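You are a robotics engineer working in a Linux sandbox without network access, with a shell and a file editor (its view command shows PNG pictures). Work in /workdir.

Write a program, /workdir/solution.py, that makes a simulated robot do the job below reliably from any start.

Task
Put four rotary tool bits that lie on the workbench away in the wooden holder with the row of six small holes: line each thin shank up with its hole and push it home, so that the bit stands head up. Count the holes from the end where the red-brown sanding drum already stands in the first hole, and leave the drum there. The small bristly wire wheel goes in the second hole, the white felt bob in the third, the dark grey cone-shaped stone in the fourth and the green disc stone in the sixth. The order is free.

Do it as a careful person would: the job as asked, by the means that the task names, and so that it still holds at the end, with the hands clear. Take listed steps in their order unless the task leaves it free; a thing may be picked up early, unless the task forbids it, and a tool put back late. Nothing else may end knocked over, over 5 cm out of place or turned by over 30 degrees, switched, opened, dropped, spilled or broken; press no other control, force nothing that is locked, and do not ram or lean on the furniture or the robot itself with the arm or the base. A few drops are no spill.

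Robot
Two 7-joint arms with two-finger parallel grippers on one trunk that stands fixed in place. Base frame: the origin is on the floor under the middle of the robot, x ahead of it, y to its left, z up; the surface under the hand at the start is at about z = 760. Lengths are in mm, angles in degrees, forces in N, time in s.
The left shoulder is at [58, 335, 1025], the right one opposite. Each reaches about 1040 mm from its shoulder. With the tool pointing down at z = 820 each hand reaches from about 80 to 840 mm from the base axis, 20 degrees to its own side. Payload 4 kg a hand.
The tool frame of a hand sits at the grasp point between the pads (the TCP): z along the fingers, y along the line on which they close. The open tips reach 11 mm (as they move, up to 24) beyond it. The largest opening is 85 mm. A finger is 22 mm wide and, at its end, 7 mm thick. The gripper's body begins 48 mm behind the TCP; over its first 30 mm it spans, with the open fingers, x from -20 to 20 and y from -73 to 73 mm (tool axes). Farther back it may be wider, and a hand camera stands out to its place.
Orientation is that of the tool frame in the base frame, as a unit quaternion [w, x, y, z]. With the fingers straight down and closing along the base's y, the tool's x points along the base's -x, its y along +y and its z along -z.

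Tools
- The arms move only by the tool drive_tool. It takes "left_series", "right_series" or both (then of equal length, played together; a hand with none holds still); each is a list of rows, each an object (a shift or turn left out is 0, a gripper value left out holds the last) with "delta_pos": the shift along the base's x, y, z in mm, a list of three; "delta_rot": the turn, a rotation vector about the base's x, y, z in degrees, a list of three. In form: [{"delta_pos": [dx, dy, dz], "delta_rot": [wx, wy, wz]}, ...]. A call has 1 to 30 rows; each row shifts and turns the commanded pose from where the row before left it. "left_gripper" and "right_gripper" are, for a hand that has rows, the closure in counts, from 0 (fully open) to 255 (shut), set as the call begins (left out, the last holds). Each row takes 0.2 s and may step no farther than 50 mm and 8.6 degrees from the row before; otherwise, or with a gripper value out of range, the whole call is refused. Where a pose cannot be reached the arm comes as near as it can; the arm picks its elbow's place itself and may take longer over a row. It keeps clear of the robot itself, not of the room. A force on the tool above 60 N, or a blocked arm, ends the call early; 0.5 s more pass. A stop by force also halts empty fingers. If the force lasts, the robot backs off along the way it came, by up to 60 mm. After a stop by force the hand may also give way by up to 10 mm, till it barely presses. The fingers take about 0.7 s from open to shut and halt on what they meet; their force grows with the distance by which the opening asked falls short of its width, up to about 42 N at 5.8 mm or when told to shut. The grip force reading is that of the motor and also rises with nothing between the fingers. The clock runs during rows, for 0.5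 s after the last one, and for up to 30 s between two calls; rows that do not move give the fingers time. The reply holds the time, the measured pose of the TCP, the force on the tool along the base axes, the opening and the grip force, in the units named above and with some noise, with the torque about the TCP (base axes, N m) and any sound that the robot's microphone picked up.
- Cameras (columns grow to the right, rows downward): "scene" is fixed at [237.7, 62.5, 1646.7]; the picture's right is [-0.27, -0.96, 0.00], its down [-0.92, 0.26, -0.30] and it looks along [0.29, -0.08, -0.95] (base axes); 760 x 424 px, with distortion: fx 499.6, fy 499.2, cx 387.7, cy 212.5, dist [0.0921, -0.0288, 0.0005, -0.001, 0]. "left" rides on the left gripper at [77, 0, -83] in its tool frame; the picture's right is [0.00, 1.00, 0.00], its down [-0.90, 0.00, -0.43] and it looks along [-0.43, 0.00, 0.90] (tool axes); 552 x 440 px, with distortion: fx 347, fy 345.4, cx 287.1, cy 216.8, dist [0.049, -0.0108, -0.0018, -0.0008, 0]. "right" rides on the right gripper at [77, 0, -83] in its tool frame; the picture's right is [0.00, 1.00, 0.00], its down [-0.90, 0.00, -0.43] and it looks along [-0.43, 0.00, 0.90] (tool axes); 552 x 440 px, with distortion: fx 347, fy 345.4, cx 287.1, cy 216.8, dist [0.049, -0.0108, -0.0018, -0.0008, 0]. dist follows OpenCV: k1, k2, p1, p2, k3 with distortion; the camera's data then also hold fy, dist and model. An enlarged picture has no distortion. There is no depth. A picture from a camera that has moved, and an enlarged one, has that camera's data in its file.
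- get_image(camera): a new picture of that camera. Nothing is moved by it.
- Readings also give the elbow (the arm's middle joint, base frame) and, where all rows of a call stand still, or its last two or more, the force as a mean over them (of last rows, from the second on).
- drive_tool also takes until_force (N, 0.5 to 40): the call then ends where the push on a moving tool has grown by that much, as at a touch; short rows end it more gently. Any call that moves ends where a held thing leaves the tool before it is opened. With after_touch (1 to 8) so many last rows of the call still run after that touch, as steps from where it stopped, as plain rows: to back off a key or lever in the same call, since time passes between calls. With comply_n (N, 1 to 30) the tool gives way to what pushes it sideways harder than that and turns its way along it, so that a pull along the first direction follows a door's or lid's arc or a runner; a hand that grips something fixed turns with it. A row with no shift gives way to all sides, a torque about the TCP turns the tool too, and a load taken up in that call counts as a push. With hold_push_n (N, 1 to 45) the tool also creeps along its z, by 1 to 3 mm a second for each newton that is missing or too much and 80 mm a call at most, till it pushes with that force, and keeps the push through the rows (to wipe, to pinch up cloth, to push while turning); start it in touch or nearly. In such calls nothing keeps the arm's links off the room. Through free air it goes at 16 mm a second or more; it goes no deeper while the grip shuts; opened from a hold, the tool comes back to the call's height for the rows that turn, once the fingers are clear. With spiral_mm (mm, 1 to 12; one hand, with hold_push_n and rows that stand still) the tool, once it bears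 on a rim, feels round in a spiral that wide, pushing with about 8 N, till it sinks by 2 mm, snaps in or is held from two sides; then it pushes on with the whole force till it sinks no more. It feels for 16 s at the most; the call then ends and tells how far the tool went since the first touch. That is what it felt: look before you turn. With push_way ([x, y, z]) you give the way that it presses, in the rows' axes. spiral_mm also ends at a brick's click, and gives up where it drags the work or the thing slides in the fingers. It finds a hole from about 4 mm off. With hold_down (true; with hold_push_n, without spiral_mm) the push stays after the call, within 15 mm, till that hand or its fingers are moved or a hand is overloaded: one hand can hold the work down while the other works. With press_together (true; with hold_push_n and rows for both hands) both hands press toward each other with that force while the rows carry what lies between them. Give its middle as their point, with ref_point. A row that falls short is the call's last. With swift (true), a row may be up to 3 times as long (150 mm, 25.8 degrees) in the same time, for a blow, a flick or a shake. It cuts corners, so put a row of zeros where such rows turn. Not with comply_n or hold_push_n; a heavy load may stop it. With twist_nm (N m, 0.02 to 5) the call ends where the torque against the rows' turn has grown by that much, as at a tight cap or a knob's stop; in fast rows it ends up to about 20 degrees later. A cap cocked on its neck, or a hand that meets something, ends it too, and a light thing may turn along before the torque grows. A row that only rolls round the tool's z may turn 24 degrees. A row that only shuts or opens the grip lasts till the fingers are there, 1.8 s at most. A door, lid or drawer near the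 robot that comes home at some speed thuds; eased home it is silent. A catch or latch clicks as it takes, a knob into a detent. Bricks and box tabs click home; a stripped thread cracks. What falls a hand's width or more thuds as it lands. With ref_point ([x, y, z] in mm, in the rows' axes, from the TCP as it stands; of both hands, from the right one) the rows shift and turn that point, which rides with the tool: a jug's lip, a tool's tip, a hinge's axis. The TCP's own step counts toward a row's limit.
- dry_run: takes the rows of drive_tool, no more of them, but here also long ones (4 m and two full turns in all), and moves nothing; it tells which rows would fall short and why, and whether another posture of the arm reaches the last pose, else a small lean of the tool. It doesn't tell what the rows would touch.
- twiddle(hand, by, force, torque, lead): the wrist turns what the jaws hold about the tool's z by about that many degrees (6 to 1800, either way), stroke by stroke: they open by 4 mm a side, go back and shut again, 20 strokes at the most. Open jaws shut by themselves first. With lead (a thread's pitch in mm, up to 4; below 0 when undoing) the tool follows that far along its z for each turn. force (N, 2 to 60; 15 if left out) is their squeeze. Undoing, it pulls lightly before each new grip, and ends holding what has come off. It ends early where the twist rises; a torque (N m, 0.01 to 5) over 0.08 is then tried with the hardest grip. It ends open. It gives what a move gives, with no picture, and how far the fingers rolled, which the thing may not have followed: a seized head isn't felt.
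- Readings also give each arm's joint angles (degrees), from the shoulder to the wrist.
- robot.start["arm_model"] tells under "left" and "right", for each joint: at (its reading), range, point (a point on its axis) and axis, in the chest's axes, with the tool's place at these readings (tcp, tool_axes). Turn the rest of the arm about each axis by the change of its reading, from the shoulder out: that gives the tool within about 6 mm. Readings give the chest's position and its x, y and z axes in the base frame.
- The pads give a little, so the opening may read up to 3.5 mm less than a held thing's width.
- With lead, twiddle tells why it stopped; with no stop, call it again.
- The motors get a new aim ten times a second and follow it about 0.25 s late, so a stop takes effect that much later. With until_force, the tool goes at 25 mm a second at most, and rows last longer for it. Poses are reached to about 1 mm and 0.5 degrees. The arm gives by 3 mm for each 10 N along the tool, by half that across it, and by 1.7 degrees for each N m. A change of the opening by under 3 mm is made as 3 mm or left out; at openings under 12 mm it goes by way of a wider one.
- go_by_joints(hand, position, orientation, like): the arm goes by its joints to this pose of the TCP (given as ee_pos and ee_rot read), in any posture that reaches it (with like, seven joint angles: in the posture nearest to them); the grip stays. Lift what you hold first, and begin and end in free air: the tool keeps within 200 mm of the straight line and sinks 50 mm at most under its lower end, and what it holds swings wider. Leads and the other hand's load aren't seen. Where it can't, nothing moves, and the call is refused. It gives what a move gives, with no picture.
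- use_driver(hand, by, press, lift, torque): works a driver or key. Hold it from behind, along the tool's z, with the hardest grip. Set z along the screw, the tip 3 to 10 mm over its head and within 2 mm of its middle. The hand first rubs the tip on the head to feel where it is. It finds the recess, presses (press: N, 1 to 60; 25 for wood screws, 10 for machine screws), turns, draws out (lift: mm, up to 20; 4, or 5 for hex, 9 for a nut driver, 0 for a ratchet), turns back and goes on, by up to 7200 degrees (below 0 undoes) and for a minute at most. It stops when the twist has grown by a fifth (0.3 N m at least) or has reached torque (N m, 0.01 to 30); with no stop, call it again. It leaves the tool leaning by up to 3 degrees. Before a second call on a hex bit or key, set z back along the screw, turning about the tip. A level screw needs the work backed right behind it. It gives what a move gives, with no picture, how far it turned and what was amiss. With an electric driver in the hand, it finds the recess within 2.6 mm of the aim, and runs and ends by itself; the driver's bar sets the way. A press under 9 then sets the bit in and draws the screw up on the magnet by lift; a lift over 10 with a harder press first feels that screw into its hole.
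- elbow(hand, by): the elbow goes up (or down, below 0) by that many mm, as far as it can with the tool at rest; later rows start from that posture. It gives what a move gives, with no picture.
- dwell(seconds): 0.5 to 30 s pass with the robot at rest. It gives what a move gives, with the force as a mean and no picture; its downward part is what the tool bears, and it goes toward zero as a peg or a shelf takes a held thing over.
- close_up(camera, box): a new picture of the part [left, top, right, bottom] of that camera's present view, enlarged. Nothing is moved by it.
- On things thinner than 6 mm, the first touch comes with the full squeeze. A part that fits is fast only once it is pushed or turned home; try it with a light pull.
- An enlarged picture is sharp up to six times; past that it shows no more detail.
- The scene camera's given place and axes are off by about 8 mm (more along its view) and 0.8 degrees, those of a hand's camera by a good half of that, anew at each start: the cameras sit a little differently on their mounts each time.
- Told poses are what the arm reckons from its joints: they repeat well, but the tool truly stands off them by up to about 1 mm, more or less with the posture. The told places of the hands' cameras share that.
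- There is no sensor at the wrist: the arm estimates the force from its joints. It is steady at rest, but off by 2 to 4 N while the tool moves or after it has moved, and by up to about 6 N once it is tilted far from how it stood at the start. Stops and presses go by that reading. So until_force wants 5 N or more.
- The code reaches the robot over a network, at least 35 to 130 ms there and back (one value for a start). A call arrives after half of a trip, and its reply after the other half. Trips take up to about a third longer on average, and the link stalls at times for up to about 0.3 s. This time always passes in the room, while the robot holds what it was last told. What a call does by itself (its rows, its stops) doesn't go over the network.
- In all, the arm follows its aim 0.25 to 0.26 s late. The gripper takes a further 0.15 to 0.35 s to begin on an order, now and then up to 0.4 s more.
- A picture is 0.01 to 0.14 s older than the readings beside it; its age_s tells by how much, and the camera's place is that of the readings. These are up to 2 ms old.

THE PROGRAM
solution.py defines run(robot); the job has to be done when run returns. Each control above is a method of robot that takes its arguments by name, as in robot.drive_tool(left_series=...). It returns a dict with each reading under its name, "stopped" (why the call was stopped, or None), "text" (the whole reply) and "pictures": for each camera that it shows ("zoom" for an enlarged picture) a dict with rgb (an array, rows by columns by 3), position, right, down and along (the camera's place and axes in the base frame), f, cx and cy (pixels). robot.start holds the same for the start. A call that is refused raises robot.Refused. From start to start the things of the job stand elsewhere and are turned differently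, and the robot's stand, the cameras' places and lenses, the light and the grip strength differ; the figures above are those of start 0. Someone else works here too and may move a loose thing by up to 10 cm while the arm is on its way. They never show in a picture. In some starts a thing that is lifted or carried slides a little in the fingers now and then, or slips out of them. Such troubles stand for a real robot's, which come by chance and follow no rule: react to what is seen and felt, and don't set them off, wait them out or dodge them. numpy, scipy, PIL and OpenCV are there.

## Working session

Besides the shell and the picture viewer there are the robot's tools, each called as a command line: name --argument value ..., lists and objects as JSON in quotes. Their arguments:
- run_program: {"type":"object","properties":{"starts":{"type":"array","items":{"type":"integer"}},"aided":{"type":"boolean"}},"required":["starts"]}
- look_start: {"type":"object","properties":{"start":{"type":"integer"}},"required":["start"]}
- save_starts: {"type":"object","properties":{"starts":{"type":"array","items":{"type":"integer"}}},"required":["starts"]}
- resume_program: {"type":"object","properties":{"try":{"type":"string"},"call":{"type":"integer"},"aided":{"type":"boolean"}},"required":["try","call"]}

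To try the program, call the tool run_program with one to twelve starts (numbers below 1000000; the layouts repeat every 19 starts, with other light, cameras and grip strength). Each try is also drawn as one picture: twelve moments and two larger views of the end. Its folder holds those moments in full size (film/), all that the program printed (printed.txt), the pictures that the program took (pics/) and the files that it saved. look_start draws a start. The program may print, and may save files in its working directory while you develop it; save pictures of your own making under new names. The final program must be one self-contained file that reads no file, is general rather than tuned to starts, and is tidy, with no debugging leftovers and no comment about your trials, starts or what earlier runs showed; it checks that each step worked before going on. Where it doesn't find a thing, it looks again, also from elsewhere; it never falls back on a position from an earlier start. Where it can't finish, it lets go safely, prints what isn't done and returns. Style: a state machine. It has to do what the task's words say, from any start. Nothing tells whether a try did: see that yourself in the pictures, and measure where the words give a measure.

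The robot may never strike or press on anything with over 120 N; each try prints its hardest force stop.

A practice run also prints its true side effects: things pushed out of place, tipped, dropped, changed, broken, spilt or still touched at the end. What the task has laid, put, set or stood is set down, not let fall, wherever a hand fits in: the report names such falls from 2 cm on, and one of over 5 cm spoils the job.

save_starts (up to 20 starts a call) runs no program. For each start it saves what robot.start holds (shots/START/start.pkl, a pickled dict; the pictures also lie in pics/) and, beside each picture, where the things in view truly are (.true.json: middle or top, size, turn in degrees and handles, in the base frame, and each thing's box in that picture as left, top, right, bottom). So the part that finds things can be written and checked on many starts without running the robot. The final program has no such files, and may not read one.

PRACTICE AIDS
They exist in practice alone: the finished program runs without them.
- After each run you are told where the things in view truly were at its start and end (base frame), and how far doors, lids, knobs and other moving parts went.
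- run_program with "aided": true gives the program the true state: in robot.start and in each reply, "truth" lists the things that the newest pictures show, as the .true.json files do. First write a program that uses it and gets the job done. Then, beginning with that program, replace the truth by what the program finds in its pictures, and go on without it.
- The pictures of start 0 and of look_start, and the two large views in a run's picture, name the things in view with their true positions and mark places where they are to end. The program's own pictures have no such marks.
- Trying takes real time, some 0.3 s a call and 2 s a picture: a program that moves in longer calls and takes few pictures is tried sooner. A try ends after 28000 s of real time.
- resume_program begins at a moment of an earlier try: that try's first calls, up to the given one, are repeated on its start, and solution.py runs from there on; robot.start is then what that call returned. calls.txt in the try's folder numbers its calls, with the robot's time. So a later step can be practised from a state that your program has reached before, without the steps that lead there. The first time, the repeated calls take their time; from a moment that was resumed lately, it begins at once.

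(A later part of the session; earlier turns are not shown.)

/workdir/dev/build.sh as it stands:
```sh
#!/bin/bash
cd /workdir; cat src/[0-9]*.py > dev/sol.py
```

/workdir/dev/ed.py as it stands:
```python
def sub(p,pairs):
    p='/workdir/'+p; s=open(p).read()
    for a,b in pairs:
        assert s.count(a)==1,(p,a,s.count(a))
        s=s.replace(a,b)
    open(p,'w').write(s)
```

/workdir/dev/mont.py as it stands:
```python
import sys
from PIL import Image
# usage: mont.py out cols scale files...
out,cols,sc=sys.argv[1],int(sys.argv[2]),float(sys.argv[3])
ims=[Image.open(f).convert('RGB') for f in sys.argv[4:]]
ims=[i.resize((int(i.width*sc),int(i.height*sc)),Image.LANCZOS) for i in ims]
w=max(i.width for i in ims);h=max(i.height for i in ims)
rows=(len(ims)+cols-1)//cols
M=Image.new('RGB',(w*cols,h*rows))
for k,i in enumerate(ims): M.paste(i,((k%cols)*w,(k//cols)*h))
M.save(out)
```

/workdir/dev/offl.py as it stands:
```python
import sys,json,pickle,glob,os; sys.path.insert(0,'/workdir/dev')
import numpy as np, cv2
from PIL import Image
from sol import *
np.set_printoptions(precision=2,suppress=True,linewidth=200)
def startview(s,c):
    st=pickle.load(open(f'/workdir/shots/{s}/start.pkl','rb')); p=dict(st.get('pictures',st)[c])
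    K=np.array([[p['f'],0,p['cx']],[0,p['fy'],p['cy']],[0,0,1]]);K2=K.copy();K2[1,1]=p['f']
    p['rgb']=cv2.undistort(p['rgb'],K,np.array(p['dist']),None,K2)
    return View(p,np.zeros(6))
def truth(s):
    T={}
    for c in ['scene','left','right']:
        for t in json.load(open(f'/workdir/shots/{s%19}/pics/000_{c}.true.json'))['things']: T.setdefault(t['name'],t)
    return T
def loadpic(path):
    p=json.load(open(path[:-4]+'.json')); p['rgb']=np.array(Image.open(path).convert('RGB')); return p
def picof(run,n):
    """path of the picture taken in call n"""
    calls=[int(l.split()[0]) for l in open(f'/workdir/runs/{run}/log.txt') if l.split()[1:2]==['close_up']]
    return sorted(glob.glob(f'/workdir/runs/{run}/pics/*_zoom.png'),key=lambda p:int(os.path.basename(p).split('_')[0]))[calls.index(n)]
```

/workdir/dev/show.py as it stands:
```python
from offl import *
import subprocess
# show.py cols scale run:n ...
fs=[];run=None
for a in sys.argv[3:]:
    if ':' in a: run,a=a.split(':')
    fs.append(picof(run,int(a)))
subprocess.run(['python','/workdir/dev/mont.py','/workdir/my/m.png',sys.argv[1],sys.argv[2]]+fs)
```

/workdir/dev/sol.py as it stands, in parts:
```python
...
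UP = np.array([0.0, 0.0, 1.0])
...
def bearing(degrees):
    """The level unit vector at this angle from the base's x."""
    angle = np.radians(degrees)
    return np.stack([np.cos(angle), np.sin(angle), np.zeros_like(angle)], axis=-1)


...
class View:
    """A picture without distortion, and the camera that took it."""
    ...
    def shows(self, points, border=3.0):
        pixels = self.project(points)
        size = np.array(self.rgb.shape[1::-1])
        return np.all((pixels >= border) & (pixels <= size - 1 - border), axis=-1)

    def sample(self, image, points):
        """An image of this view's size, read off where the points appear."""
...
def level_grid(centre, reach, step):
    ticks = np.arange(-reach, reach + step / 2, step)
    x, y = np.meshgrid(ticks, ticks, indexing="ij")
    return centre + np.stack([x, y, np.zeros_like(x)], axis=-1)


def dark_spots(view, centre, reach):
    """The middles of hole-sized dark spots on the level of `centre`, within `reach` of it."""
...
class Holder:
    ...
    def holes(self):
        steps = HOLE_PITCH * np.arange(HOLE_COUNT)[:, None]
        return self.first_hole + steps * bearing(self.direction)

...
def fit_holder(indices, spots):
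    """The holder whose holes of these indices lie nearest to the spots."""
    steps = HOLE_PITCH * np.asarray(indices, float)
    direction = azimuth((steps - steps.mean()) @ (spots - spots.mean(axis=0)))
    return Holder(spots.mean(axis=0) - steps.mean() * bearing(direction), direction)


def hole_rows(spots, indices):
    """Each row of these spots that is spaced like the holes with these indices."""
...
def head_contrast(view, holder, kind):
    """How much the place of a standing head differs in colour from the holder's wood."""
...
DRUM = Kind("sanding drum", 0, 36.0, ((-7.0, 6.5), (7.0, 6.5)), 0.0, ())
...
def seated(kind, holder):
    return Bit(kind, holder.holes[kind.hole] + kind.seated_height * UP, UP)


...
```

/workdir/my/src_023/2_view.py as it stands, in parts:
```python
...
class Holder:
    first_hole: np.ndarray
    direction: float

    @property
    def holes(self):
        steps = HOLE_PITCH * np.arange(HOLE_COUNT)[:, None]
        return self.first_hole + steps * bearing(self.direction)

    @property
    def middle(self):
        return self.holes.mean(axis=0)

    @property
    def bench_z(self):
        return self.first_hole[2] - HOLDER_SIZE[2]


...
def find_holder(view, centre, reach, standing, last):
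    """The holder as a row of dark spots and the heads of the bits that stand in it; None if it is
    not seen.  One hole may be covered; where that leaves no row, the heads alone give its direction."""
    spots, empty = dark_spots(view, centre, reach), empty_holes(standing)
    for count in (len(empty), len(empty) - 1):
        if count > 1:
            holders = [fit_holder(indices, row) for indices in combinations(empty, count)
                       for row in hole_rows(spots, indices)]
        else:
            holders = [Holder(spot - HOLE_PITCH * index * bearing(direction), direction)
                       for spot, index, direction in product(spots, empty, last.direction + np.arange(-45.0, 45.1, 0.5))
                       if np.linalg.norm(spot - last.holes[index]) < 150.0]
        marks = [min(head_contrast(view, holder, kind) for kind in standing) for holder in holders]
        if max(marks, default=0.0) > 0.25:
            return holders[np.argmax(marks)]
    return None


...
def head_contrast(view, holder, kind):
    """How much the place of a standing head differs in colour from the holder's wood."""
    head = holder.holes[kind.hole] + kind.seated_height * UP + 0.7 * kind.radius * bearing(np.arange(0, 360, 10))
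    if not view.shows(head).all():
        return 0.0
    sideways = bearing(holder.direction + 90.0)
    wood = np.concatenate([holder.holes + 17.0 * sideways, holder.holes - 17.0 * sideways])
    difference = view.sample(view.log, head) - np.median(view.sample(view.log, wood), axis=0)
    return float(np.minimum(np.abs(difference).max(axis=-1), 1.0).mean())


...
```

View /workdir/my/m.png

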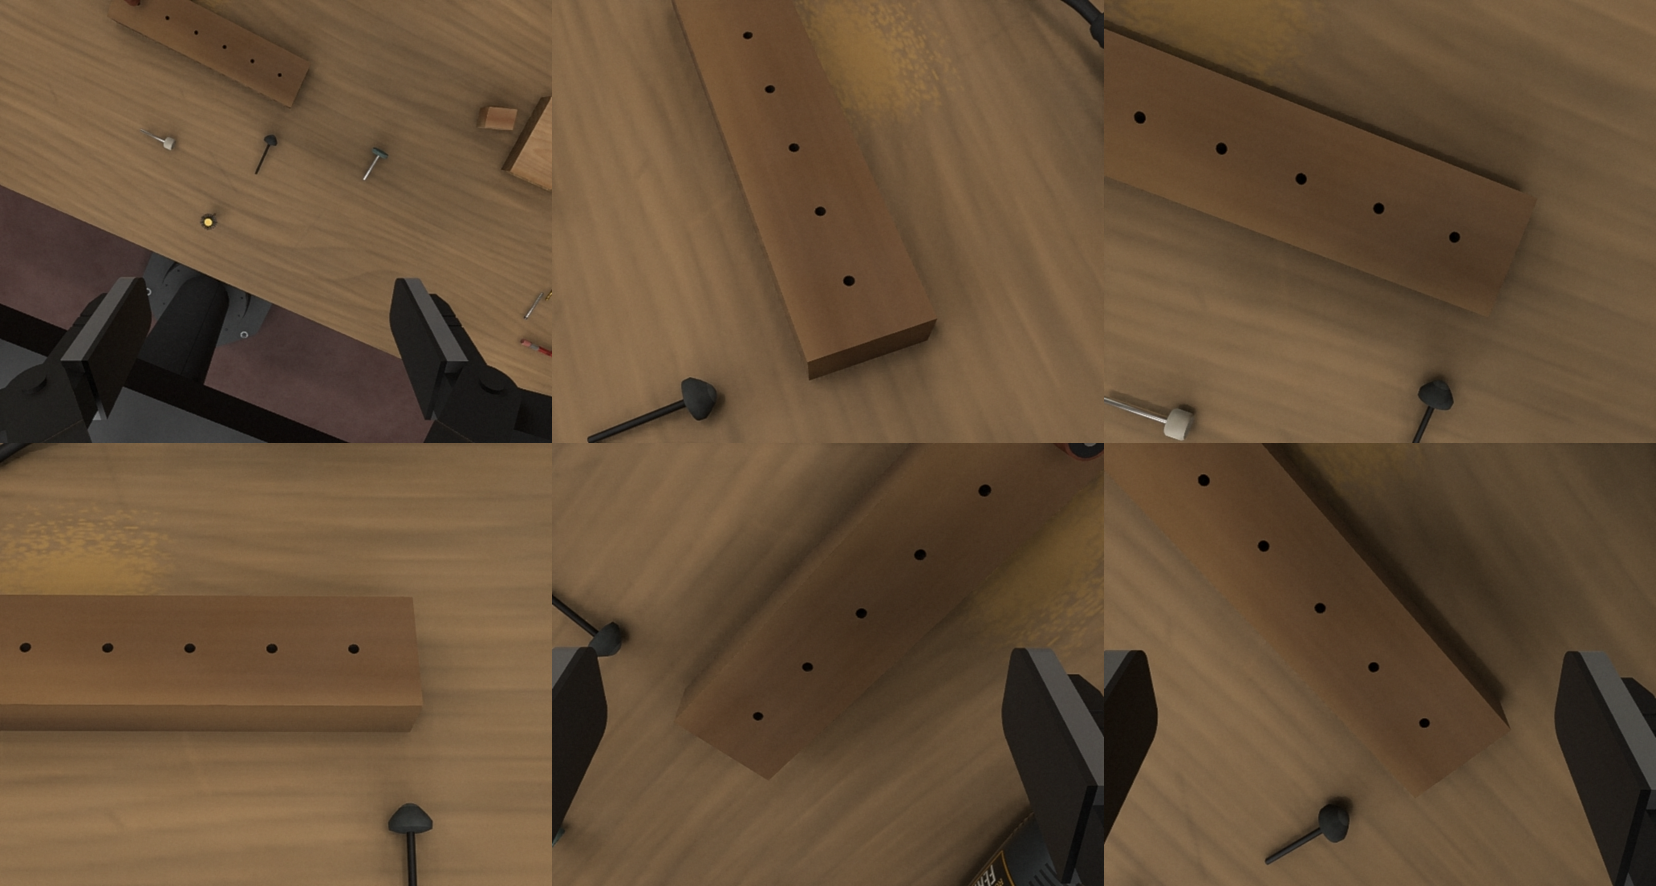

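```bash
cd /workdir/dev; cat > t19.py <<'E'
from offl import *
import re
def old(view,holder,kind): return head_contrast(view,holder,kind)
def local(view,holder,kind):
    hole=holder.holes[kind.hole]
    head=hole+kind.seated_height*UP+0.7*kind.radius*bearing(np.arange(0,360,10))
    if not view.shows(head).all(): return -1
    wood=hole+19.0*bearing(holder.direction+np.array([-130.,-110,-90,-70,-50,50,70,90,110,130]))
    d=view.sample(view.log,head)-np.median(view.sample(view.log,wood),axis=0)
    return float(np.minimum(np.abs(d).max(axis=-1),1.0).mean())
rows=[]
for d in sorted(glob.glob('/workdir/runs/0[12][0-9]_start*')):
    run=os.path.basename(d)
    if int(run[:3])<17 or not os.path.exists(d+'/log.txt'): continue
    s=int(run.split('start')[1]); hx,hy,_=truth(s)['bit holder']['centre']
    L=open(d+'/log.txt').read().split('\n'); n=None; k=0
    for l in L:
        if l.split()[1:2]==['close_up']:
            n=int(l.split()[0])
            if '[0, 0, 552, 440]' not in l: continue
            if k>6: break
            k+=1
            try: v=View(loadpic(picof(run,n)),np.zeros(6))
            except Exception as e: continue
            spots=dark_spots(v,np.array([hx,hy,782.]),120.)
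            R=[r for r in hole_rows(spots,[1,2,3,4,5])]
            if len(R)!=2: continue
            H=sorted((fit_holder([1,2,3,4,5],r) for r in R),key=lambda h:h.direction)
            sh=Holder(H[0].first_hole-32*bearing(H[0].direction),H[0].direction)
            rows.append([f(v,h,DRUM) for f in(old,local) for h in H+[sh]])
            if rows[-1][3]<0.5 or max(rows[-1][4:])>0.25: print(run,n,np.array(rows[-1]))
rows=np.array(rows); print(len(rows)); 
for c in range(6): x=rows[:,c]; x=x[x>0]; print(c,np.percentile(x,[0,5,50,95,100]))
E
time python t19.py
```

```text
017_start3 7 [ 0.7   0.29  0.    0.73  0.32 -1.  ]
017_start3 57 [ 0.72  0.29  0.    0.76  0.3  -1.  ]
019_start3 124 [0.67 0.35 0.32 0.59 0.62 0.23]
019_start5 88 [ 0.08  0.    0.31  0.23 -1.    0.45]
019_start6 117 [0.45 0.29 0.06 0.45 0.06 0.11]
020_start17 105 [0.68 0.88 0.25 0.64 0.5  0.24]
024_start52 127 [0.65 0.5  0.24 0.59 0.6  0.22]
025_start57 7 [ 0.    0.15  0.   -1.    0.13 -1.  ]
025_start57 197 [ 0.41  0.35  0.    0.06  0.35 -1.  ]
025_start59 125 [0.43 0.25 0.23 0.42 0.15 0.04]
025_start59 195 [ 0.    0.28  0.   -1.    0.07 -1.  ]
025_start61 123 [0.43 0.29 0.25 0.43 0.16 0.05]
025_start64 76 [0.59 0.25 0.14 0.56 0.03 0.27]
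025_start65 56 [0.44 0.19 0.24 0.44 0.11 0.08]
74
0 [0.08 0.44 0.62 0.77 0.95]
1 [0.11 0.12 0.22 0.36 0.88]
2 [0.06 0.13 0.22 0.34 0.35]
3 [0.06 0.44 0.64 0.8  0.88]
4 [0.02 0.03 0.07 0.34 0.62]
5 [0.03 0.05 0.09 0.24 0.45]
real	0m30.110s
user	0m27.347s
sys	0m3.070s
```

```bash
cd /workdir/dev; python show.py 4 0.8 017_start3:7 57 019_start3:124 019_start5:88 019_start6:117 020_start17:105 024_start52:127 025_start59:125
```

```text
(no output)
```

View /workdir/my/m.png

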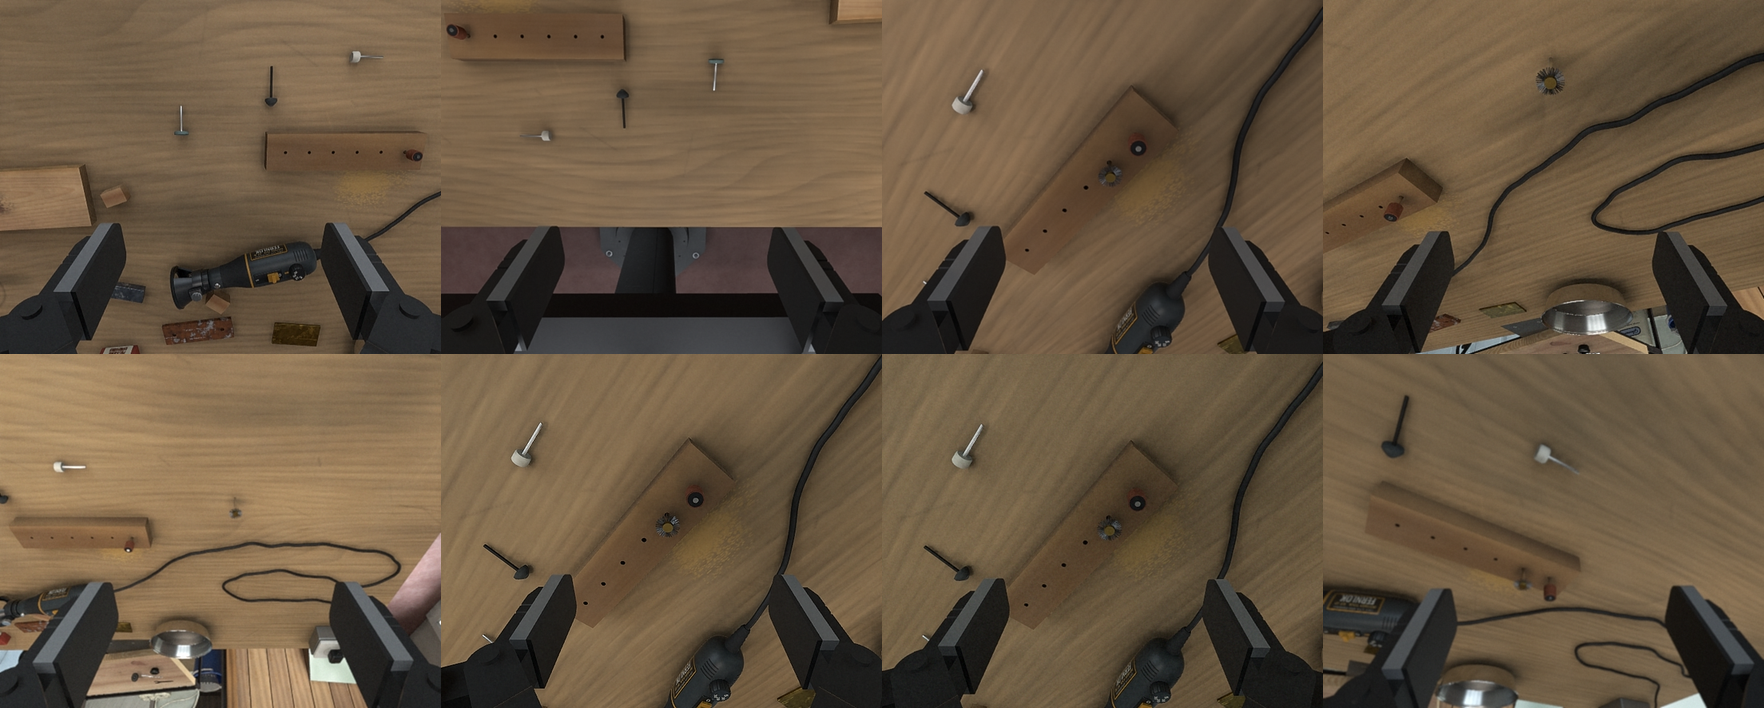

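```bash
cd /workdir/dev; cat > t19.py <<'E'
from offl import *
import re
def redness(view,holder):
    head=seated(DRUM,holder).head
    red=view.log[...,0]-view.log[...,1]
    pts=level_grid(head,9.0,0.5)
    if not view.shows(pts).all(): return -1
    sideways = bearing(holder.direction + 90.0)
    wood = np.concatenate([holder.holes + 17.0 * sideways, holder.holes - 17.0 * sideways])
    return np.percentile(view.sample(red,pts),90)-np.median(view.sample(red,wood))
rows=[]
for d in sorted(glob.glob('/workdir/runs/0[12][0-9]_start*')):
    run=os.path.basename(d)
    if int(run[:3])<14 or not os.path.exists(d+'/log.txt'): continue
    s=int(run.split('start')[1]); hx,hy,_=truth(s)['bit holder']['centre']
    L=open(d+'/log.txt').read().split('\n'); n=None; k=0
    for i,l in enumerate(L):
        if l.split()[1:2]==['close_up']:
            n=int(l.split()[0])
            if '[0, 0, 552, 440]' not in l: continue
            try: v=View(loadpic(picof(run,n)),np.zeros(6))
            except Exception as e: continue
            top=np.array([hx,hy,782.])
            if not v.shows(top) or v.camera.axes[2,2]>-0.93: continue
            spots=dark_spots(v,top,120.)
            H=Holder(top+[0,80,0],-90.)
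            if len(spots)==0: continue
            dd=spots[:,None]-H.holes; j=np.unravel_index(np.linalg.norm(dd,axis=-1).argmin(),dd.shape[:2])
            if np.linalg.norm(dd[j])>14: continue
            H.first_hole=H.first_hole+dd[j]
            Hs=[H,Holder(H.first_hole+192*bearing(-90.),90.),Holder(H.first_hole-32*bearing(-90.),-90.)]
            rows.append([redness(v,h) for h in Hs]+[head_contrast(v,H,DRUM)])
            if -1<rows[-1][0]<0.17 or max(rows[-1][1:3])>0.08: print(run,n,np.array(rows[-1]),'holder' in L[i+1], np.linalg.norm(v.camera.position-top).round())
rows=np.array(rows); print(len(rows)); 
for c in range(4): x=rows[:,c]; x=x[x>-1]; print(c,np.percentile(x,[0,5,50,95,100]))
E
time python t19.py
```

```text
016_start0 112 [ 0.07 -0.07 -0.06  0.47] False 261.0
016_start0 167 [ 0.16 -1.   -0.06  0.6 ] False 252.0
017_start1 115 [ 0.09 -1.   -0.05  0.7 ] False 253.0
017_start1 177 [ 0.16 -1.   -0.05  0.64] False 246.0
017_start1 330 [-0.07  0.01 -1.    1.  ] True 277.0
017_start1 333 [ 0.1  -1.   -0.06  0.44] False 244.0
017_start1 457 [ 0.09 -0.03 -0.06  0.29] True 225.0
017_start1 545 [ 0.11 -1.   -0.07  0.91] True 245.0
017_start1 548 [ 0.11 -1.   -0.05  0.8 ] False 247.0
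017_start1 558 [ 0.11 -1.   -0.06  0.76] False 256.0
017_start1 575 [ 0.11 -1.   -0.05  0.73] False 266.0
017_start1 596 [ 0.27 -1.    0.1   0.7 ] False 282.0
017_start1 854 [ 0.12 -1.   -0.01  0.57] True 397.0
017_start1 911 [ 0.12 -1.   -0.01  0.56] True 397.0
017_start1 914 [ 0.07 -1.   -0.06  0.89] False 259.0
017_start1 965 [ 0.12 -1.   -0.    0.57] False 397.0
017_start1 1063 [ 0.16 -0.16 -0.05  0.47] False 244.0
017_start1 1077 [ 0.16 -0.15 -0.05  0.45] False 244.0
017_start1 1241 [ 0.14 -1.   -0.05  0.56] True 243.0
017_start1 1275 [ 0.09 -1.   -0.06  0.46] False 254.0
017_start1 1286 [ 0.16 -0.17 -0.07  0.47] False 246.0
017_start1 1399 [ 0.1  -1.   -0.01  0.51] True 397.0
017_start1 1439 [ 0.1  -1.   -0.03  0.58] False 397.0
017_start1 1476 [ 0.07 -0.06 -0.06  0.39] True 227.0
017_start1 1492 [ 0.1  -1.   -0.01  0.55] True 397.0
017_start1 1529 [ 0.11 -1.   -0.03  0.59] False 397.0
017_start1 1568 [ 0.07 -0.06 -0.05  0.39] True 227.0
017_start1 1584 [ 0.11 -1.   -0.01  0.54] True 397.0
017_start2 128 [ 0.07 -1.   -0.05  0.47] False 249.0
017_start2 191 [ 0.17 -1.   -0.06  0.56] False 251.0
017_start2 341 [ 0.09 -0.   -0.06  0.43] False 407.0
017_start2 486 [ 0.08 -1.   -0.02  0.36] False 254.0
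017_start2 518 [ 0.08 -0.   -0.06  0.47] False 400.0
017_start2 578 [ 0.12 -0.01 -0.06  0.63] False 400.0
017_start2 640 [ 0.15 -0.01 -0.05  0.72] False 401.0
017_start2 682 [ 0.13 -0.04 -0.05  0.79] True 223.0
017_start3 95 [ 0.08 -0.07 -0.06  0.58] False 379.0
017_start3 177 [ 0.08 -0.08 -0.07  0.55] False 378.0
017_start3 257 [ 0.07 -0.08 -0.07  0.56] False 378.0
017_start3 335 [ 0.08 -0.08 -0.06  0.61] False 378.0
017_start3 415 [ 0.08 -0.07 -0.06  0.56] False 377.0
017_start3 496 [ 0.07 -0.08 -0.07  0.57] False 378.0
017_start3 744 [ 0.08 -0.07 -0.07  0.55] False 378.0
017_start3 845 [ 0.08 -0.07 -0.07  0.54] False 379.0
017_start3 944 [ 0.08 -0.07 -0.07  0.54] False 378.0
017_start3 1039 [ 0.08 -0.07 -0.07  0.55] False 378.0
017_start4 58 [ 0.13 -0.06 -0.06  0.56] False 373.0
017_start4 111 [ 0.1  -1.   -0.02  0.58] False 400.0
017_start4 205 [ 0.08 -0.06 -1.    0.58] False 257.0
017_start4 261 [ 0.14 -1.   -0.05  0.61] False 241.0
017_start4 408 [ 0.17 -0.05 -0.06  0.5 ] False 374.0
017_start4 484 [ 0.11 -1.   -0.02  0.56] True 402.0
017_start4 487 [ 0.1  -1.   -0.05  0.91] False 249.0
017_start4 517 [ 0.16 -0.06 -0.05  0.52] False 374.0
017_start4 614 [ 0.17 -0.06 -0.06  0.53] False 374.0
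017_start4 667 [ 0.16 -0.06 -0.05  0.56] False 374.0
017_start4 702 [ 0.13 -0.04 -0.14  0.82] True 223.0
019_start6 7 [ 0.1  -0.06 -0.06  0.67] True 367.0
019_start6 361 [ 0.14 -0.04 -1.    0.35] False 216.0
019_start7 8 [ 0.1  -0.08 -0.07  0.7 ] True 366.0
019_start9 8 [ 0.13 -0.07 -0.06  0.68] True 370.0
019_start9 358 [ 0.15 -0.05 -1.    0.34] False 225.0
019_start9 463 [-0.09  0.02 -0.03  0.99] False 440.0
019_start9 508 [-0.09  0.01 -0.03  0.98] False 440.0
020_start12 8 [ 0.08 -0.06 -0.05  0.52] True 374.0
020_start12 322 [ 0.08 -0.06 -0.05  0.62] False 370.0
020_start14 8 [ 0.13 -0.07 -0.06  0.5 ] True 371.0
020_start14 318 [ 0.12 -0.07 -0.06  0.52] False 373.0
020_start15 9 [ 0.08 -0.06 -0.06  0.69] True 375.0
020_start15 348 [ 0.1  -0.06 -0.05  0.75] False 371.0
020_start16 8 [ 0.11 -0.07 -0.07  0.63] True 372.0
021_start19 476 [ 0.11 -1.    0.05  0.53] False 212.0
021_start20 9 [ 0.11 -0.06 -0.06  0.6 ] True 368.0
021_start22 149 [ 0.11 -0.07 -0.07  0.64] False 368.0
021_start22 636 [ 0.11 -0.07 -0.06  0.63] False 368.0
021_start22 783 [ 0.11 -0.07 -0.06  0.64] False 368.0
021_start22 928 [ 0.11 -0.07 -0.06  0.6 ] False 369.0
021_start22 1041 [ 0.11 -0.07 -0.06  0.6 ] False 368.0
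021_start22 1257 [ 0.11 -0.07 -0.06  0.63] False 368.0
021_start22 1371 [ 0.11 -0.07 -0.05  0.64] False 368.0
021_start22 1487 [ 0.11 -0.07 -0.06  0.63] False 370.0
021_start22 1605 [ 0.11 -0.07 -0.06  0.59] False 369.0
021_start22 1719 [ 0.11 -0.07 -0.07  0.62] False 368.0
023_start41 70 [-0.21 -1.   -0.05  0.96] False 453.0
023_start41 281 [ 0.12 -0.06 -0.07  0.71] False 231.0
024_start41 69 [-0.2  -1.   -0.05  0.97] False 454.0
024_start42 8 [ 0.07 -0.06 -0.07  0.76] True 397.0
024_start47 8 [ 0.16 -0.06 -0.06  0.55] True 405.0
025_start57 262 [ 0.15 -0.06 -0.03  0.33] True 247.0
025_start58 7 [ 0.08 -0.06 -0.06  0.76] True 398.0
025_start59 7 [ 0.14 -0.06 -0.06  0.5 ] True 404.0
025_start60 68 [-0.2  -1.   -0.08  0.76] False 456.0
025_start61 8 [ 0.08 -0.07 -0.06  0.61] True 398.0
025_start62 69 [-0.21 -1.   -0.06  0.73] False 459.0
025_start62 239 [ 0.14 -0.   -0.06  0.66] False 245.0
025_start63 7 [ 0.14 -0.05 -0.06  0.6 ] True 399.0
025_start64 7 [ 0.17 -0.06 -0.06  0.59] True 403.0
025_start64 256 [ 0.15 -0.16 -0.05  0.68] True 243.0
025_start65 67 [-0.05 -1.    0.01  0.98] False 466.0
025_start66 8 [ 0.16 -0.06 -0.06  0.6 ] True 405.0
403
0 [-0.21  0.08  0.22  0.27  0.32]
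1 [-0.2  -0.08 -0.06  0.01  0.06]
2 [-0.15 -0.07 -0.06 -0.02  0.1 ]
3 [0.   0.   0.6  0.76 1.  ]
real	1m3.599s
user	0m55.832s
sys	0m6.327s
```

```bash
cd /workdir/dev; python - <<'E'
s=open('t19.py').read()
s=s.replace("def redness(view,holder):","def redness(view,holder,q):").replace("pts),90)","pts),q)")
s=s.replace("rows.append([redness(v,h) for h in Hs]+[head_contrast(v,H,DRUM)])","rows.append([redness(v,h,q) for q in (95,98,100) for h in Hs]+['holder' in L[i+1]])")
s=s.replace("            if -1<rows[-1][0]<0.17","            #")
s=s[:s.index("rows=np.array(rows)")]+'''
rows=np.array(rows)
for sel in (rows,rows[rows[:,-1]>0]):
  print(len(sel))
  for c in range(9): x=sel[:,c]; x=x[x>-1]; print(c,np.percentile(x,[0,2,5,10,50,90,95,99,100]))
'''
open('t19.py','w').write(s)
E
python t19.py
```

```text
403
0 [-0.2   0.06  0.11  0.14  0.25  0.29  0.3   0.33  0.36]
1 [-0.19 -0.15 -0.07 -0.07 -0.05 -0.01  0.02  0.05  0.06]
2 [-0.14 -0.12 -0.07 -0.07 -0.05 -0.04 -0.01  0.01  0.11]
3 [-0.2   0.1   0.15  0.17  0.28  0.33  0.34  0.36  0.4 ]
4 [-0.19 -0.15 -0.07 -0.07 -0.05  0.    0.03  0.06  0.06]
5 [-0.12 -0.1  -0.07 -0.06 -0.05 -0.03 -0.    0.02  0.11]
6 [-0.19  0.14  0.18  0.21  0.31  0.38  0.4   0.44  0.49]
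7 [-0.18 -0.14 -0.07 -0.06 -0.04  0.02  0.04  0.07  0.09]
8 [-0.09 -0.07 -0.06 -0.06 -0.05 -0.01  0.01  0.03  0.14]
132
0 [-0.04  0.1   0.11  0.15  0.26  0.28  0.29  0.32  0.35]
1 [-0.19 -0.19 -0.16 -0.07 -0.06 -0.02 -0.01  0.01  0.03]
2 [-0.13 -0.07 -0.06 -0.06 -0.05 -0.04 -0.02  0.    0.01]
3 [-0.    0.13  0.14  0.18  0.3   0.33  0.34  0.37  0.37]
4 [-0.19 -0.18 -0.16 -0.07 -0.05 -0.01 -0.01  0.03  0.04]
5 [-0.12 -0.07 -0.06 -0.06 -0.05 -0.04 -0.01  0.01  0.02]
6 [0.06 0.16 0.19 0.21 0.34 0.39 0.41 0.46 0.49]
7 [-0.18 -0.17 -0.15 -0.06 -0.04  0.    0.01  0.06  0.09]
8 [-0.07 -0.07 -0.06 -0.06 -0.05 -0.03  0.    0.02  0.03]
```

```bash
cd /workdir/dev; cat > e1.py <<'E'
from ed import sub
sub('src/2_view.py',[
('''    @property
    def bench_z(self):''','''    @property
    def wood(self):
        """Points on the top face, to both sides of the holes."""
        return np.concatenate([self.holes + aside * bearing(self.direction + 90.0) for aside in (-17.0, 17.0)])

    @property
    def bench_z(self):'''),
('''        if max(marks, default=0.0) > 0.25:
            return holders[np.argmax(marks)]
''','''        for mark, holder in sorted(zip(marks, holders), key=itemgetter(0), reverse=True):
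            if mark > 0.25 and shows_drum(view, holder):
                return holder
'''),
('''    head = holder.holes[kind.hole] + kind.seated_height * UP + 0.7 * kind.radius * bearing(np.arange(0, 360, 10))
''','''    head = seated(kind, holder).head + 0.7 * kind.radius * bearing(np.arange(0, 360, 10))
'''),
('''    sideways = bearing(holder.direction + 90.0)
    wood = np.concatenate([holder.holes + 17.0 * sideways, holder.holes - 17.0 * sideways])
    difference = view.sample(view.log, head) - np.median(view.sample(view.log, wood), axis=0)
    return float(np.minimum(np.abs(difference).max(axis=-1), 1.0).mean())
''','''    difference = view.sample(view.log, head) - np.median(view.sample(view.log, holder.wood), axis=0)
    return float(np.minimum(np.abs(difference).max(axis=-1), 1.0).mean())


def shows_drum(view, holder):
    """Whether the sanding drum's red-brown is seen over the first hole; from above that is a thin rim."""
    redness = view.log[..., 0] - view.log[..., 1]
    over_hole = view.sample(redness, level_grid(seated(DRUM, holder).head, 9.0, 0.5))
    return np.percentile(over_hole, 98) > np.median(view.sample(redness, holder.wood)) + 0.09
'''),
])
E
python e1.py; bash build.sh; rm e1.py; cd ..; awk '/== find/{c++} c>=1&&c<=2' runs/025_start60/log.txt | grep -v "drive\|dry\|elbow" | head -32 | cut -c1-200; echo; awk '/== take cone/{c++} c==1' runs/025_start64/log.txt | grep -v "dry" | head -72 | cut -c1-200
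```

```text
== find wire wheel 
78 close_up {'camera': 'left', 'box': [0, 0, 552, 440]}
79 close_up {'camera': 'left', 'box': [165, 204, 385, 378]}
  fit wire wheel 1 [362.66 330.23 779.99] az 173 el 58 ['0.82 0.79']
84 close_up {'camera': 'left', 'box': [176, 194, 398, 372]}
  fit wire wheel 2 [352.84 324.75 799.42] az -178 el 53 ['0.80 0.02', '0.79 0.04']
== take wire wheel grip [351.85 324.71 816.86] [  2. 100.] 89.97101371325793
89 close_up {'camera': 'left', 'box': [176, 79, 404, 261]}
  offset None 0.53 0.19
## take: the wire wheel is not where it was
== recover wire wheel 
92 close_up {'camera': 'left', 'box': [0, 0, 552, 440]}
  holder Holder(first_hole=array([589.52, 181.08, 781.62]), direction=-90.04597141342506) [0.68]
== find wire wheel 
95 close_up {'camera': 'left', 'box': [0, 0, 552, 440]}
96 close_up {'camera': 'left', 'box': [181, 200, 383, 361]}
  fit wire wheel 1 [359.31 332.27 780.52] az 75 el -61 ['0.85 0.44']
100 close_up {'camera': 'left', 'box': [175, 196, 397, 373]}
  fit wire wheel 2 [352.78 324.66 799.84] az -12 el 80 ['0.87 0.00', '0.89 0.07']
== take wire wheel grip [352.78 324.66 814.12] [-150.   90.] 89.95402858657494
104 close_up {'camera': 'left', 'box': [180, 112, 398, 285]}
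  offset [1.18 0.68 0.  ] 0.87 0.00
== carry wire wheel 
120 close_up {'camera': 'right', 'box': [229, 60, 340, 148]}
== line_up wire wheel 
123 close_up {'camera': 'right', 'box': [224, 88, 347, 186]}
126 close_up {'camera': 'right', 'box': [224, 247, 347, 345]}
  seen dhead [ 0.    2.84 -0.11] dtip [-1.52  1.45 -0.05] tip [-1.34  0.8  11.93] tilt 3.2 plain [0.69, 0.51]
128 close_up {'camera': 'right', 'box': [224, 247, 347, 345]}
131 close_up {'camera': 'right', 'box': [225, 87, 348, 185]}
  seen dhead [-0.44 -0.65 -0.03] dtip [ 0.25  0.77 -0.  ] tip [-0.    0.2  12.09] tilt 2.2 plain [0.56, 0.64]
== push_home wire wheel tip [-0.13 -0.5  12.2 ]

== take cone stone grip [521.39 -50.51 787.22] [  0. 100.] 90.28278153108221
205 t296.4 drive l 30 {} [ 509.2  447.1 1004. ] [-16.  86.] gap 84.8 F [-0.1 -1.2  0.2] J [-38  24 -32  88  12  68  20]  
206 t297.6 drive l 3 {} [ 508.7  480.3 1010.6] [ 0. 85.] gap 84.8 F [0.  0.  1.6] J [-39  23 -28  87  10  68  10]  
208 t301.0 drive r 13 {} [521.2 -48.9 883.5] [  0. 100.] gap 85.1 F [ 0.7 -0.5 -0.2] J [  4  59 -59  67  40  84 -56]  
209 t301.9 drive r 2 {} [521.4 -50.5 866.8] [  0. 100.] gap 85.1 F [ 0.9  0.7 -0.6] J [  4  60 -58  69  40  82 -57]  
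210 close_up {'camera': 'right', 'box': [173, 86, 403, 269]}
  offset [ 0.87  0.99 -0.  ] 0.85 0.69
211 t303.8 drive r 1 {'right_gripper': 171} [521.4 -50.4 867. ] [  0. 100.] gap 28.2 F [ 1.   0.8 -0.8] J [  4  60 -58  69  40  82 -57]  
212 t305.0 drive r 3 {} [522.2 -49.2 832. ] [  0. 100.] gap 28.2 F [ 0.4 -0.8  1.2] J [  4  62 -56  70  41  78 -57]  
213 t307.6 drive r 10 {'until_force': 6.0} [522.1 -49.2 791.2] [  0. 100.] gap 28.2 F [ 0.8 -0.2  0.3] J [  4  65 -55  72  44  73 -58]  
214 t310.1 drive r 10 {'until_force': 6.0} [522.4 -49.2 785.1] [  0. 100.] gap 28.2 F [ 0.8 -0.5  4.6] J [  4  66 -55  73  44  73 -58]  
215 t311.1 drive r 2 {} [522.2 -49.1 786.2] [  0. 100.] gap 28.2 F [ 1.2 -0.2  0.6] J [  4  65 -55  73  44  73 -58]  
216 t312.5 drive r 1 {'right_gripper': 255} [522.2 -49.1 786.3] [  0. 100.] gap 16.0 F [ 1.2 -0.1  0.7] J [  4  65 -55  73  44  73 -58]  
217 t314.1 drive r 5 {} [522.2 -48.9 816.5] [  0. 100.] gap 16.0 F [ 0.9 -0.1 -1. ] J [  4  63 -56  72  42  76 -57]  
== carry cone stone 
218 t315.2 drive r 3 {} [522.1 -48.9 884.7] [  0. 100.] gap 16.0 F [ 0.9  0.3 -1.7] J [  4  58 -58  68  39  83 -56]  
220 t319.9 drive r 20 {} [590.8  15.2 889.1] [90. 19.] gap 16.0 F [ 0.8 -0.6 -0.2] J [ -28  103 -100   86   54   44   54]  
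222 t322.7 drive l 11 {} [639.6 240.8 937.1] [ 60. 130.] gap 84.8 F [ 1.2  0.3 -0.7] J [-12  64 -20  35 -17 104 -61]  
223 t324.7 drive l 7 {} [640.1 121.3 875.6] [ 60. 130.] gap 84.8 F [0.1 2.3 0.5] J [ -4  67 -22  42 -16  90 -66]  
224 close_up {'camera': 'left', 'box': [235, 156, 341, 241]}
225 t327.5 drive r 11 {'until_force': 6.0} [590.9  15.4 836.7] [90. 19.] gap 16.0 F [ 0.2 -0.7  1.6] J [-28 108 -98  85  55  43  58]  
226 t328.5 drive r 2 {} [591.   15.4 837.2] [90. 19.] gap 16.0 F [ 0.2 -0.8  1.7] J [-28 108 -98  85  55  43  58]  
== line_up cone stone 
227 close_up {'camera': 'left', 'box': [227, 185, 348, 281]}
229 t331.9 drive l 9 {} [541.3 120.3 907.9] [120. 146.] gap 84.8 F [-0.8  1.3  1.6] J [-46  63 -74 122 -63 -11 -48]  
230 close_up {'camera': 'left', 'box': [225, 91, 348, 189]}
  seen dhead [ 0.93 -0.45 -0.01] dtip [ 0.68 -0.17 -0.01] tip [ 0.78 -1.1  10.41] tilt 0.4 plain [0.88, 0.85]
231 t333.4 drive r 2 {} [589.5  16.2 837.4] [90. 19.] gap 16.0 F [-0.9 -1.2  1.2] J [-28 108 -98  85  55  43  58]  
== push_home cone stone tip [-0.65 -0.45 10.59]
232 t338.4 drive r 22 {'until_force': 6.0} [589.6  16.4 811. ] [90. 19.] gap 16.0 F [-0.7 -1.1  5.9] J [-28 111 -97  84  56  43  61]  
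233 t339.1 drive r 1 {} [589.6  16.6 811.5] [90. 19.] gap 16.0 F [ 0.3 -1.1  0.3] J [-28 110 -97  84  56  43  60]  
234 t342.0 drive r 19 {'until_force': 12.0} [589.7  15.9 810.8] [90. 19.] gap 16.0 F [ 0.5 -0.9  2.1] J [-28 111 -98  84  57  43  60] stopped in row 11 (right hand): the force on the tool changed by a
== let_go cone stone tip [ -0.25  -0.7  -15.99]
235 t343.1 drive r 1 {'right_gripper': 171} [589.3  15.9 810.4] [90. 19.] gap 28.5 F [ 0.2 -1.3  0.8] J [-28 111 -98  84  57  43  60]  
236 t344.7 drive r 5 {} [589.8  15.8 840.6] [90. 19.] gap 28.5 F [ 0.  -1.6  0.4] J [-28 108 -98  85  55  43  58]  
237 t346.6 drive l 6 {} [540.9 240.3 967.4] [120. 145.] gap 84.8 F [-0.6  1.3  2.3] J [-54  37 -48 116 -54  33 -59]  
239 t351.6 drive l 22 {} [ 509.4  480.1 1009.7] [-0. 85.] gap 84.8 F [ 0.  -1.1  0.8] J [-40  24 -31  87  12  68   8]  
240 t352.6 drive r 2 {} [589.1  16.1 884.8] [90. 20.] gap 28.5 F [ 0.9 -1.3 -0.2] J [ -28  103 -100   86   55   44   53]  
241 t354.2 drive r 1 {'right_gripper': 0} [589.   16.1 885. ] [90. 19.] gap 84.8 F [ 1.  -1.2  0. ] J [ -28  103 -100   86   55   44   53]  
== verify cone stone 
243 t357.0 drive r 11 {} [568.4  62.4 907. ] [130.  82.] gap 84.8 F [-0.6 -0.1  0.4] J [ 14  71 -82  47  63  94  68]  
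244 close_up {'camera': 'right', 'box': [0, 0, 552, 440]}
245 close_up {'camera': 'right', 'box': [183, 195, 399, 367]}
  fit cone stone 1 [595.19  35.1  803.16] az -42 el -49 ['0.92 0.49']
247 t362.3 drive r 18 {} [ 510.4 -480.7 1008.8] [-0. 85.] gap 84.8 F [ 1.3  0.7 -0.8] J [-61  44 -80  86  45  82 -19]  
249 t366.2 drive l 14 {} [489.7  -6.5 884.7] [21. 47.] gap 84.8 F [-0.8 -0.4  1.7] J [  74   40   22  100   45   41 -114]  
250 t367.5 elbow l 0 {'hand': 'left', 'by': 300.0} [490.   -5.7 884.9] [21. 47.] gap 84.8 F [-0.8 -0.7  1. ] J [  65   39    8  100   55   47 -121]  
251 t368.4 drive l 2 {} [490.4  -5.2 868.7] [21. 47.] gap 84.8 F [-1.3 -0.7  1.1] J [  66   41    8  101   56   46 -123]  
252 close_up {'camera': 'left', 'box': [173, 34, 399, 213]}
  fit cone stone 2 [592.5   37.92 810.01] az -43 el -50 ['0.89 0.59', '0.72 0.48']
## verify: the cone stone does not stand in its hole
== recover cone stone 
253 t370.4 drive l 1 {} [490.3  -5.1 885.2] [20. 47.] gap 84.8 F [-1.5 -1.1  0. ] J [  65   39    8  100   55   47 -121]  
255 t371.8 drive l 4 {} [578.4  47.1 911.5] [20. 52.] gap 84.8 F [-0.3 -0.8  1.2] J [  49   37    5   95   50   43 -102]  
256 close_up {'camera': 'left', 'box': [0, 0, 552, 440]}
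  holder Holder(first_hole=array([590.15, 130.45, 782.67]), direction=-89.85591639319948) [0.59, 0.46, 0.88]
== find cone stone 
258 t373.5 drive l 4 {} [499.1 -16.9 884.8] [30. 52.] gap 84.8 F [ 0.3 -0.7  1.7] J [  62   42    6   89   43   55 -115]  
259 close_up {'camera': 'left', 'box': [0, 0, 552, 440]}
260 close_up {'camera': 'left', 'box': [179, 39, 395, 212]}
  fit cone stone 1 [595.48  39.4  803.36] az -38 el -48 ['0.74 0.51']
262 t377.9 drive l 15 {} [572.2  79.1 892.9] [120.  86.] gap 84.8 F [ 0.4 -1.6  0.8] J [  31   45    8   67   -3   72 -144]  
263 close_up {'camera': 'left', 'box': [178, 195, 398, 371]}
  fit cone stone 2 [592.83  38.71 808.67] az -55 el -45 ['0.69 0.48', '0.89 0.42']
```

```bash
cd /workdir/dev; python show.py 4 0.8 025_start60:79 84 89 100 025_start64:245 252 260 263;  awk '/== take cone/{c++} c>=1' ../runs/025_start64/log.txt | grep  "^==\|fit\|^##" | sed -n 12,40p | cut -c1-200
```

```text
  fit cone stone 1 [595.48  39.4  803.36] az -38 el -48 ['0.74 0.51']
  fit cone stone 2 [592.83  38.71 808.67] az -55 el -45 ['0.69 0.48', '0.89 0.42']
== take cone stone grip [593.39  37.9  826.11] [125. 100.] None
== set_down cone stone 
== find cone stone 
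  fit cone stone 1 [473.42  32.22 781.05] az 172 el -7 ['0.86 0.33']
  fit cone stone 2 [477.05  35.09 768.49] az 177 el 7 ['0.87 0.43', '0.87 0.53']
== take cone stone grip [477.86  35.05 787.22] [177. 100.] 90.14408360680052
== carry cone stone 
== line_up cone stone 
== push_home cone stone tip [ 0.18  0.57 11.06]
== let_go cone stone tip [  1.54  -0.05 -18.36]
== verify cone stone 
  fit cone stone 1 [593.27  29.93 803.65] az 135 el 84 ['0.92 0.45']
  fit cone stone 2 [592.05  31.17 807.25] az -79 el 85 ['0.92 0.26', '0.93 0.21']
## the cone stone stands in hole 4
== find disc stone 
  fit disc stone 1 [ 561.63 -174.66  781.78] az -4 el 30 ['0.85 0.76']
  fit disc stone 2 [ 566.3  -171.34  768.71] az 0 el 15 ['0.91 0.79', '0.92 0.73']
== take disc stone grip [ 565.31 -171.34  788.05] [  0. 100.] 90.14408360680052
== carry disc stone 
== line_up disc stone 
== push_home disc stone tip [-0.03  0.32 10.75]
== let_go disc stone tip [  0.64  -0.46 -16.48]
== verify disc stone 
  fit disc stone 1 [590.25 -29.05 804.11] az -37 el 85 ['0.94 0.07']
  fit disc stone 2 [592.05 -30.99 799.13] az -162 el 87 ['0.93 0.06', '0.93 0.17']
## the disc stone stands in hole 6
== inspect disc stone 
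```

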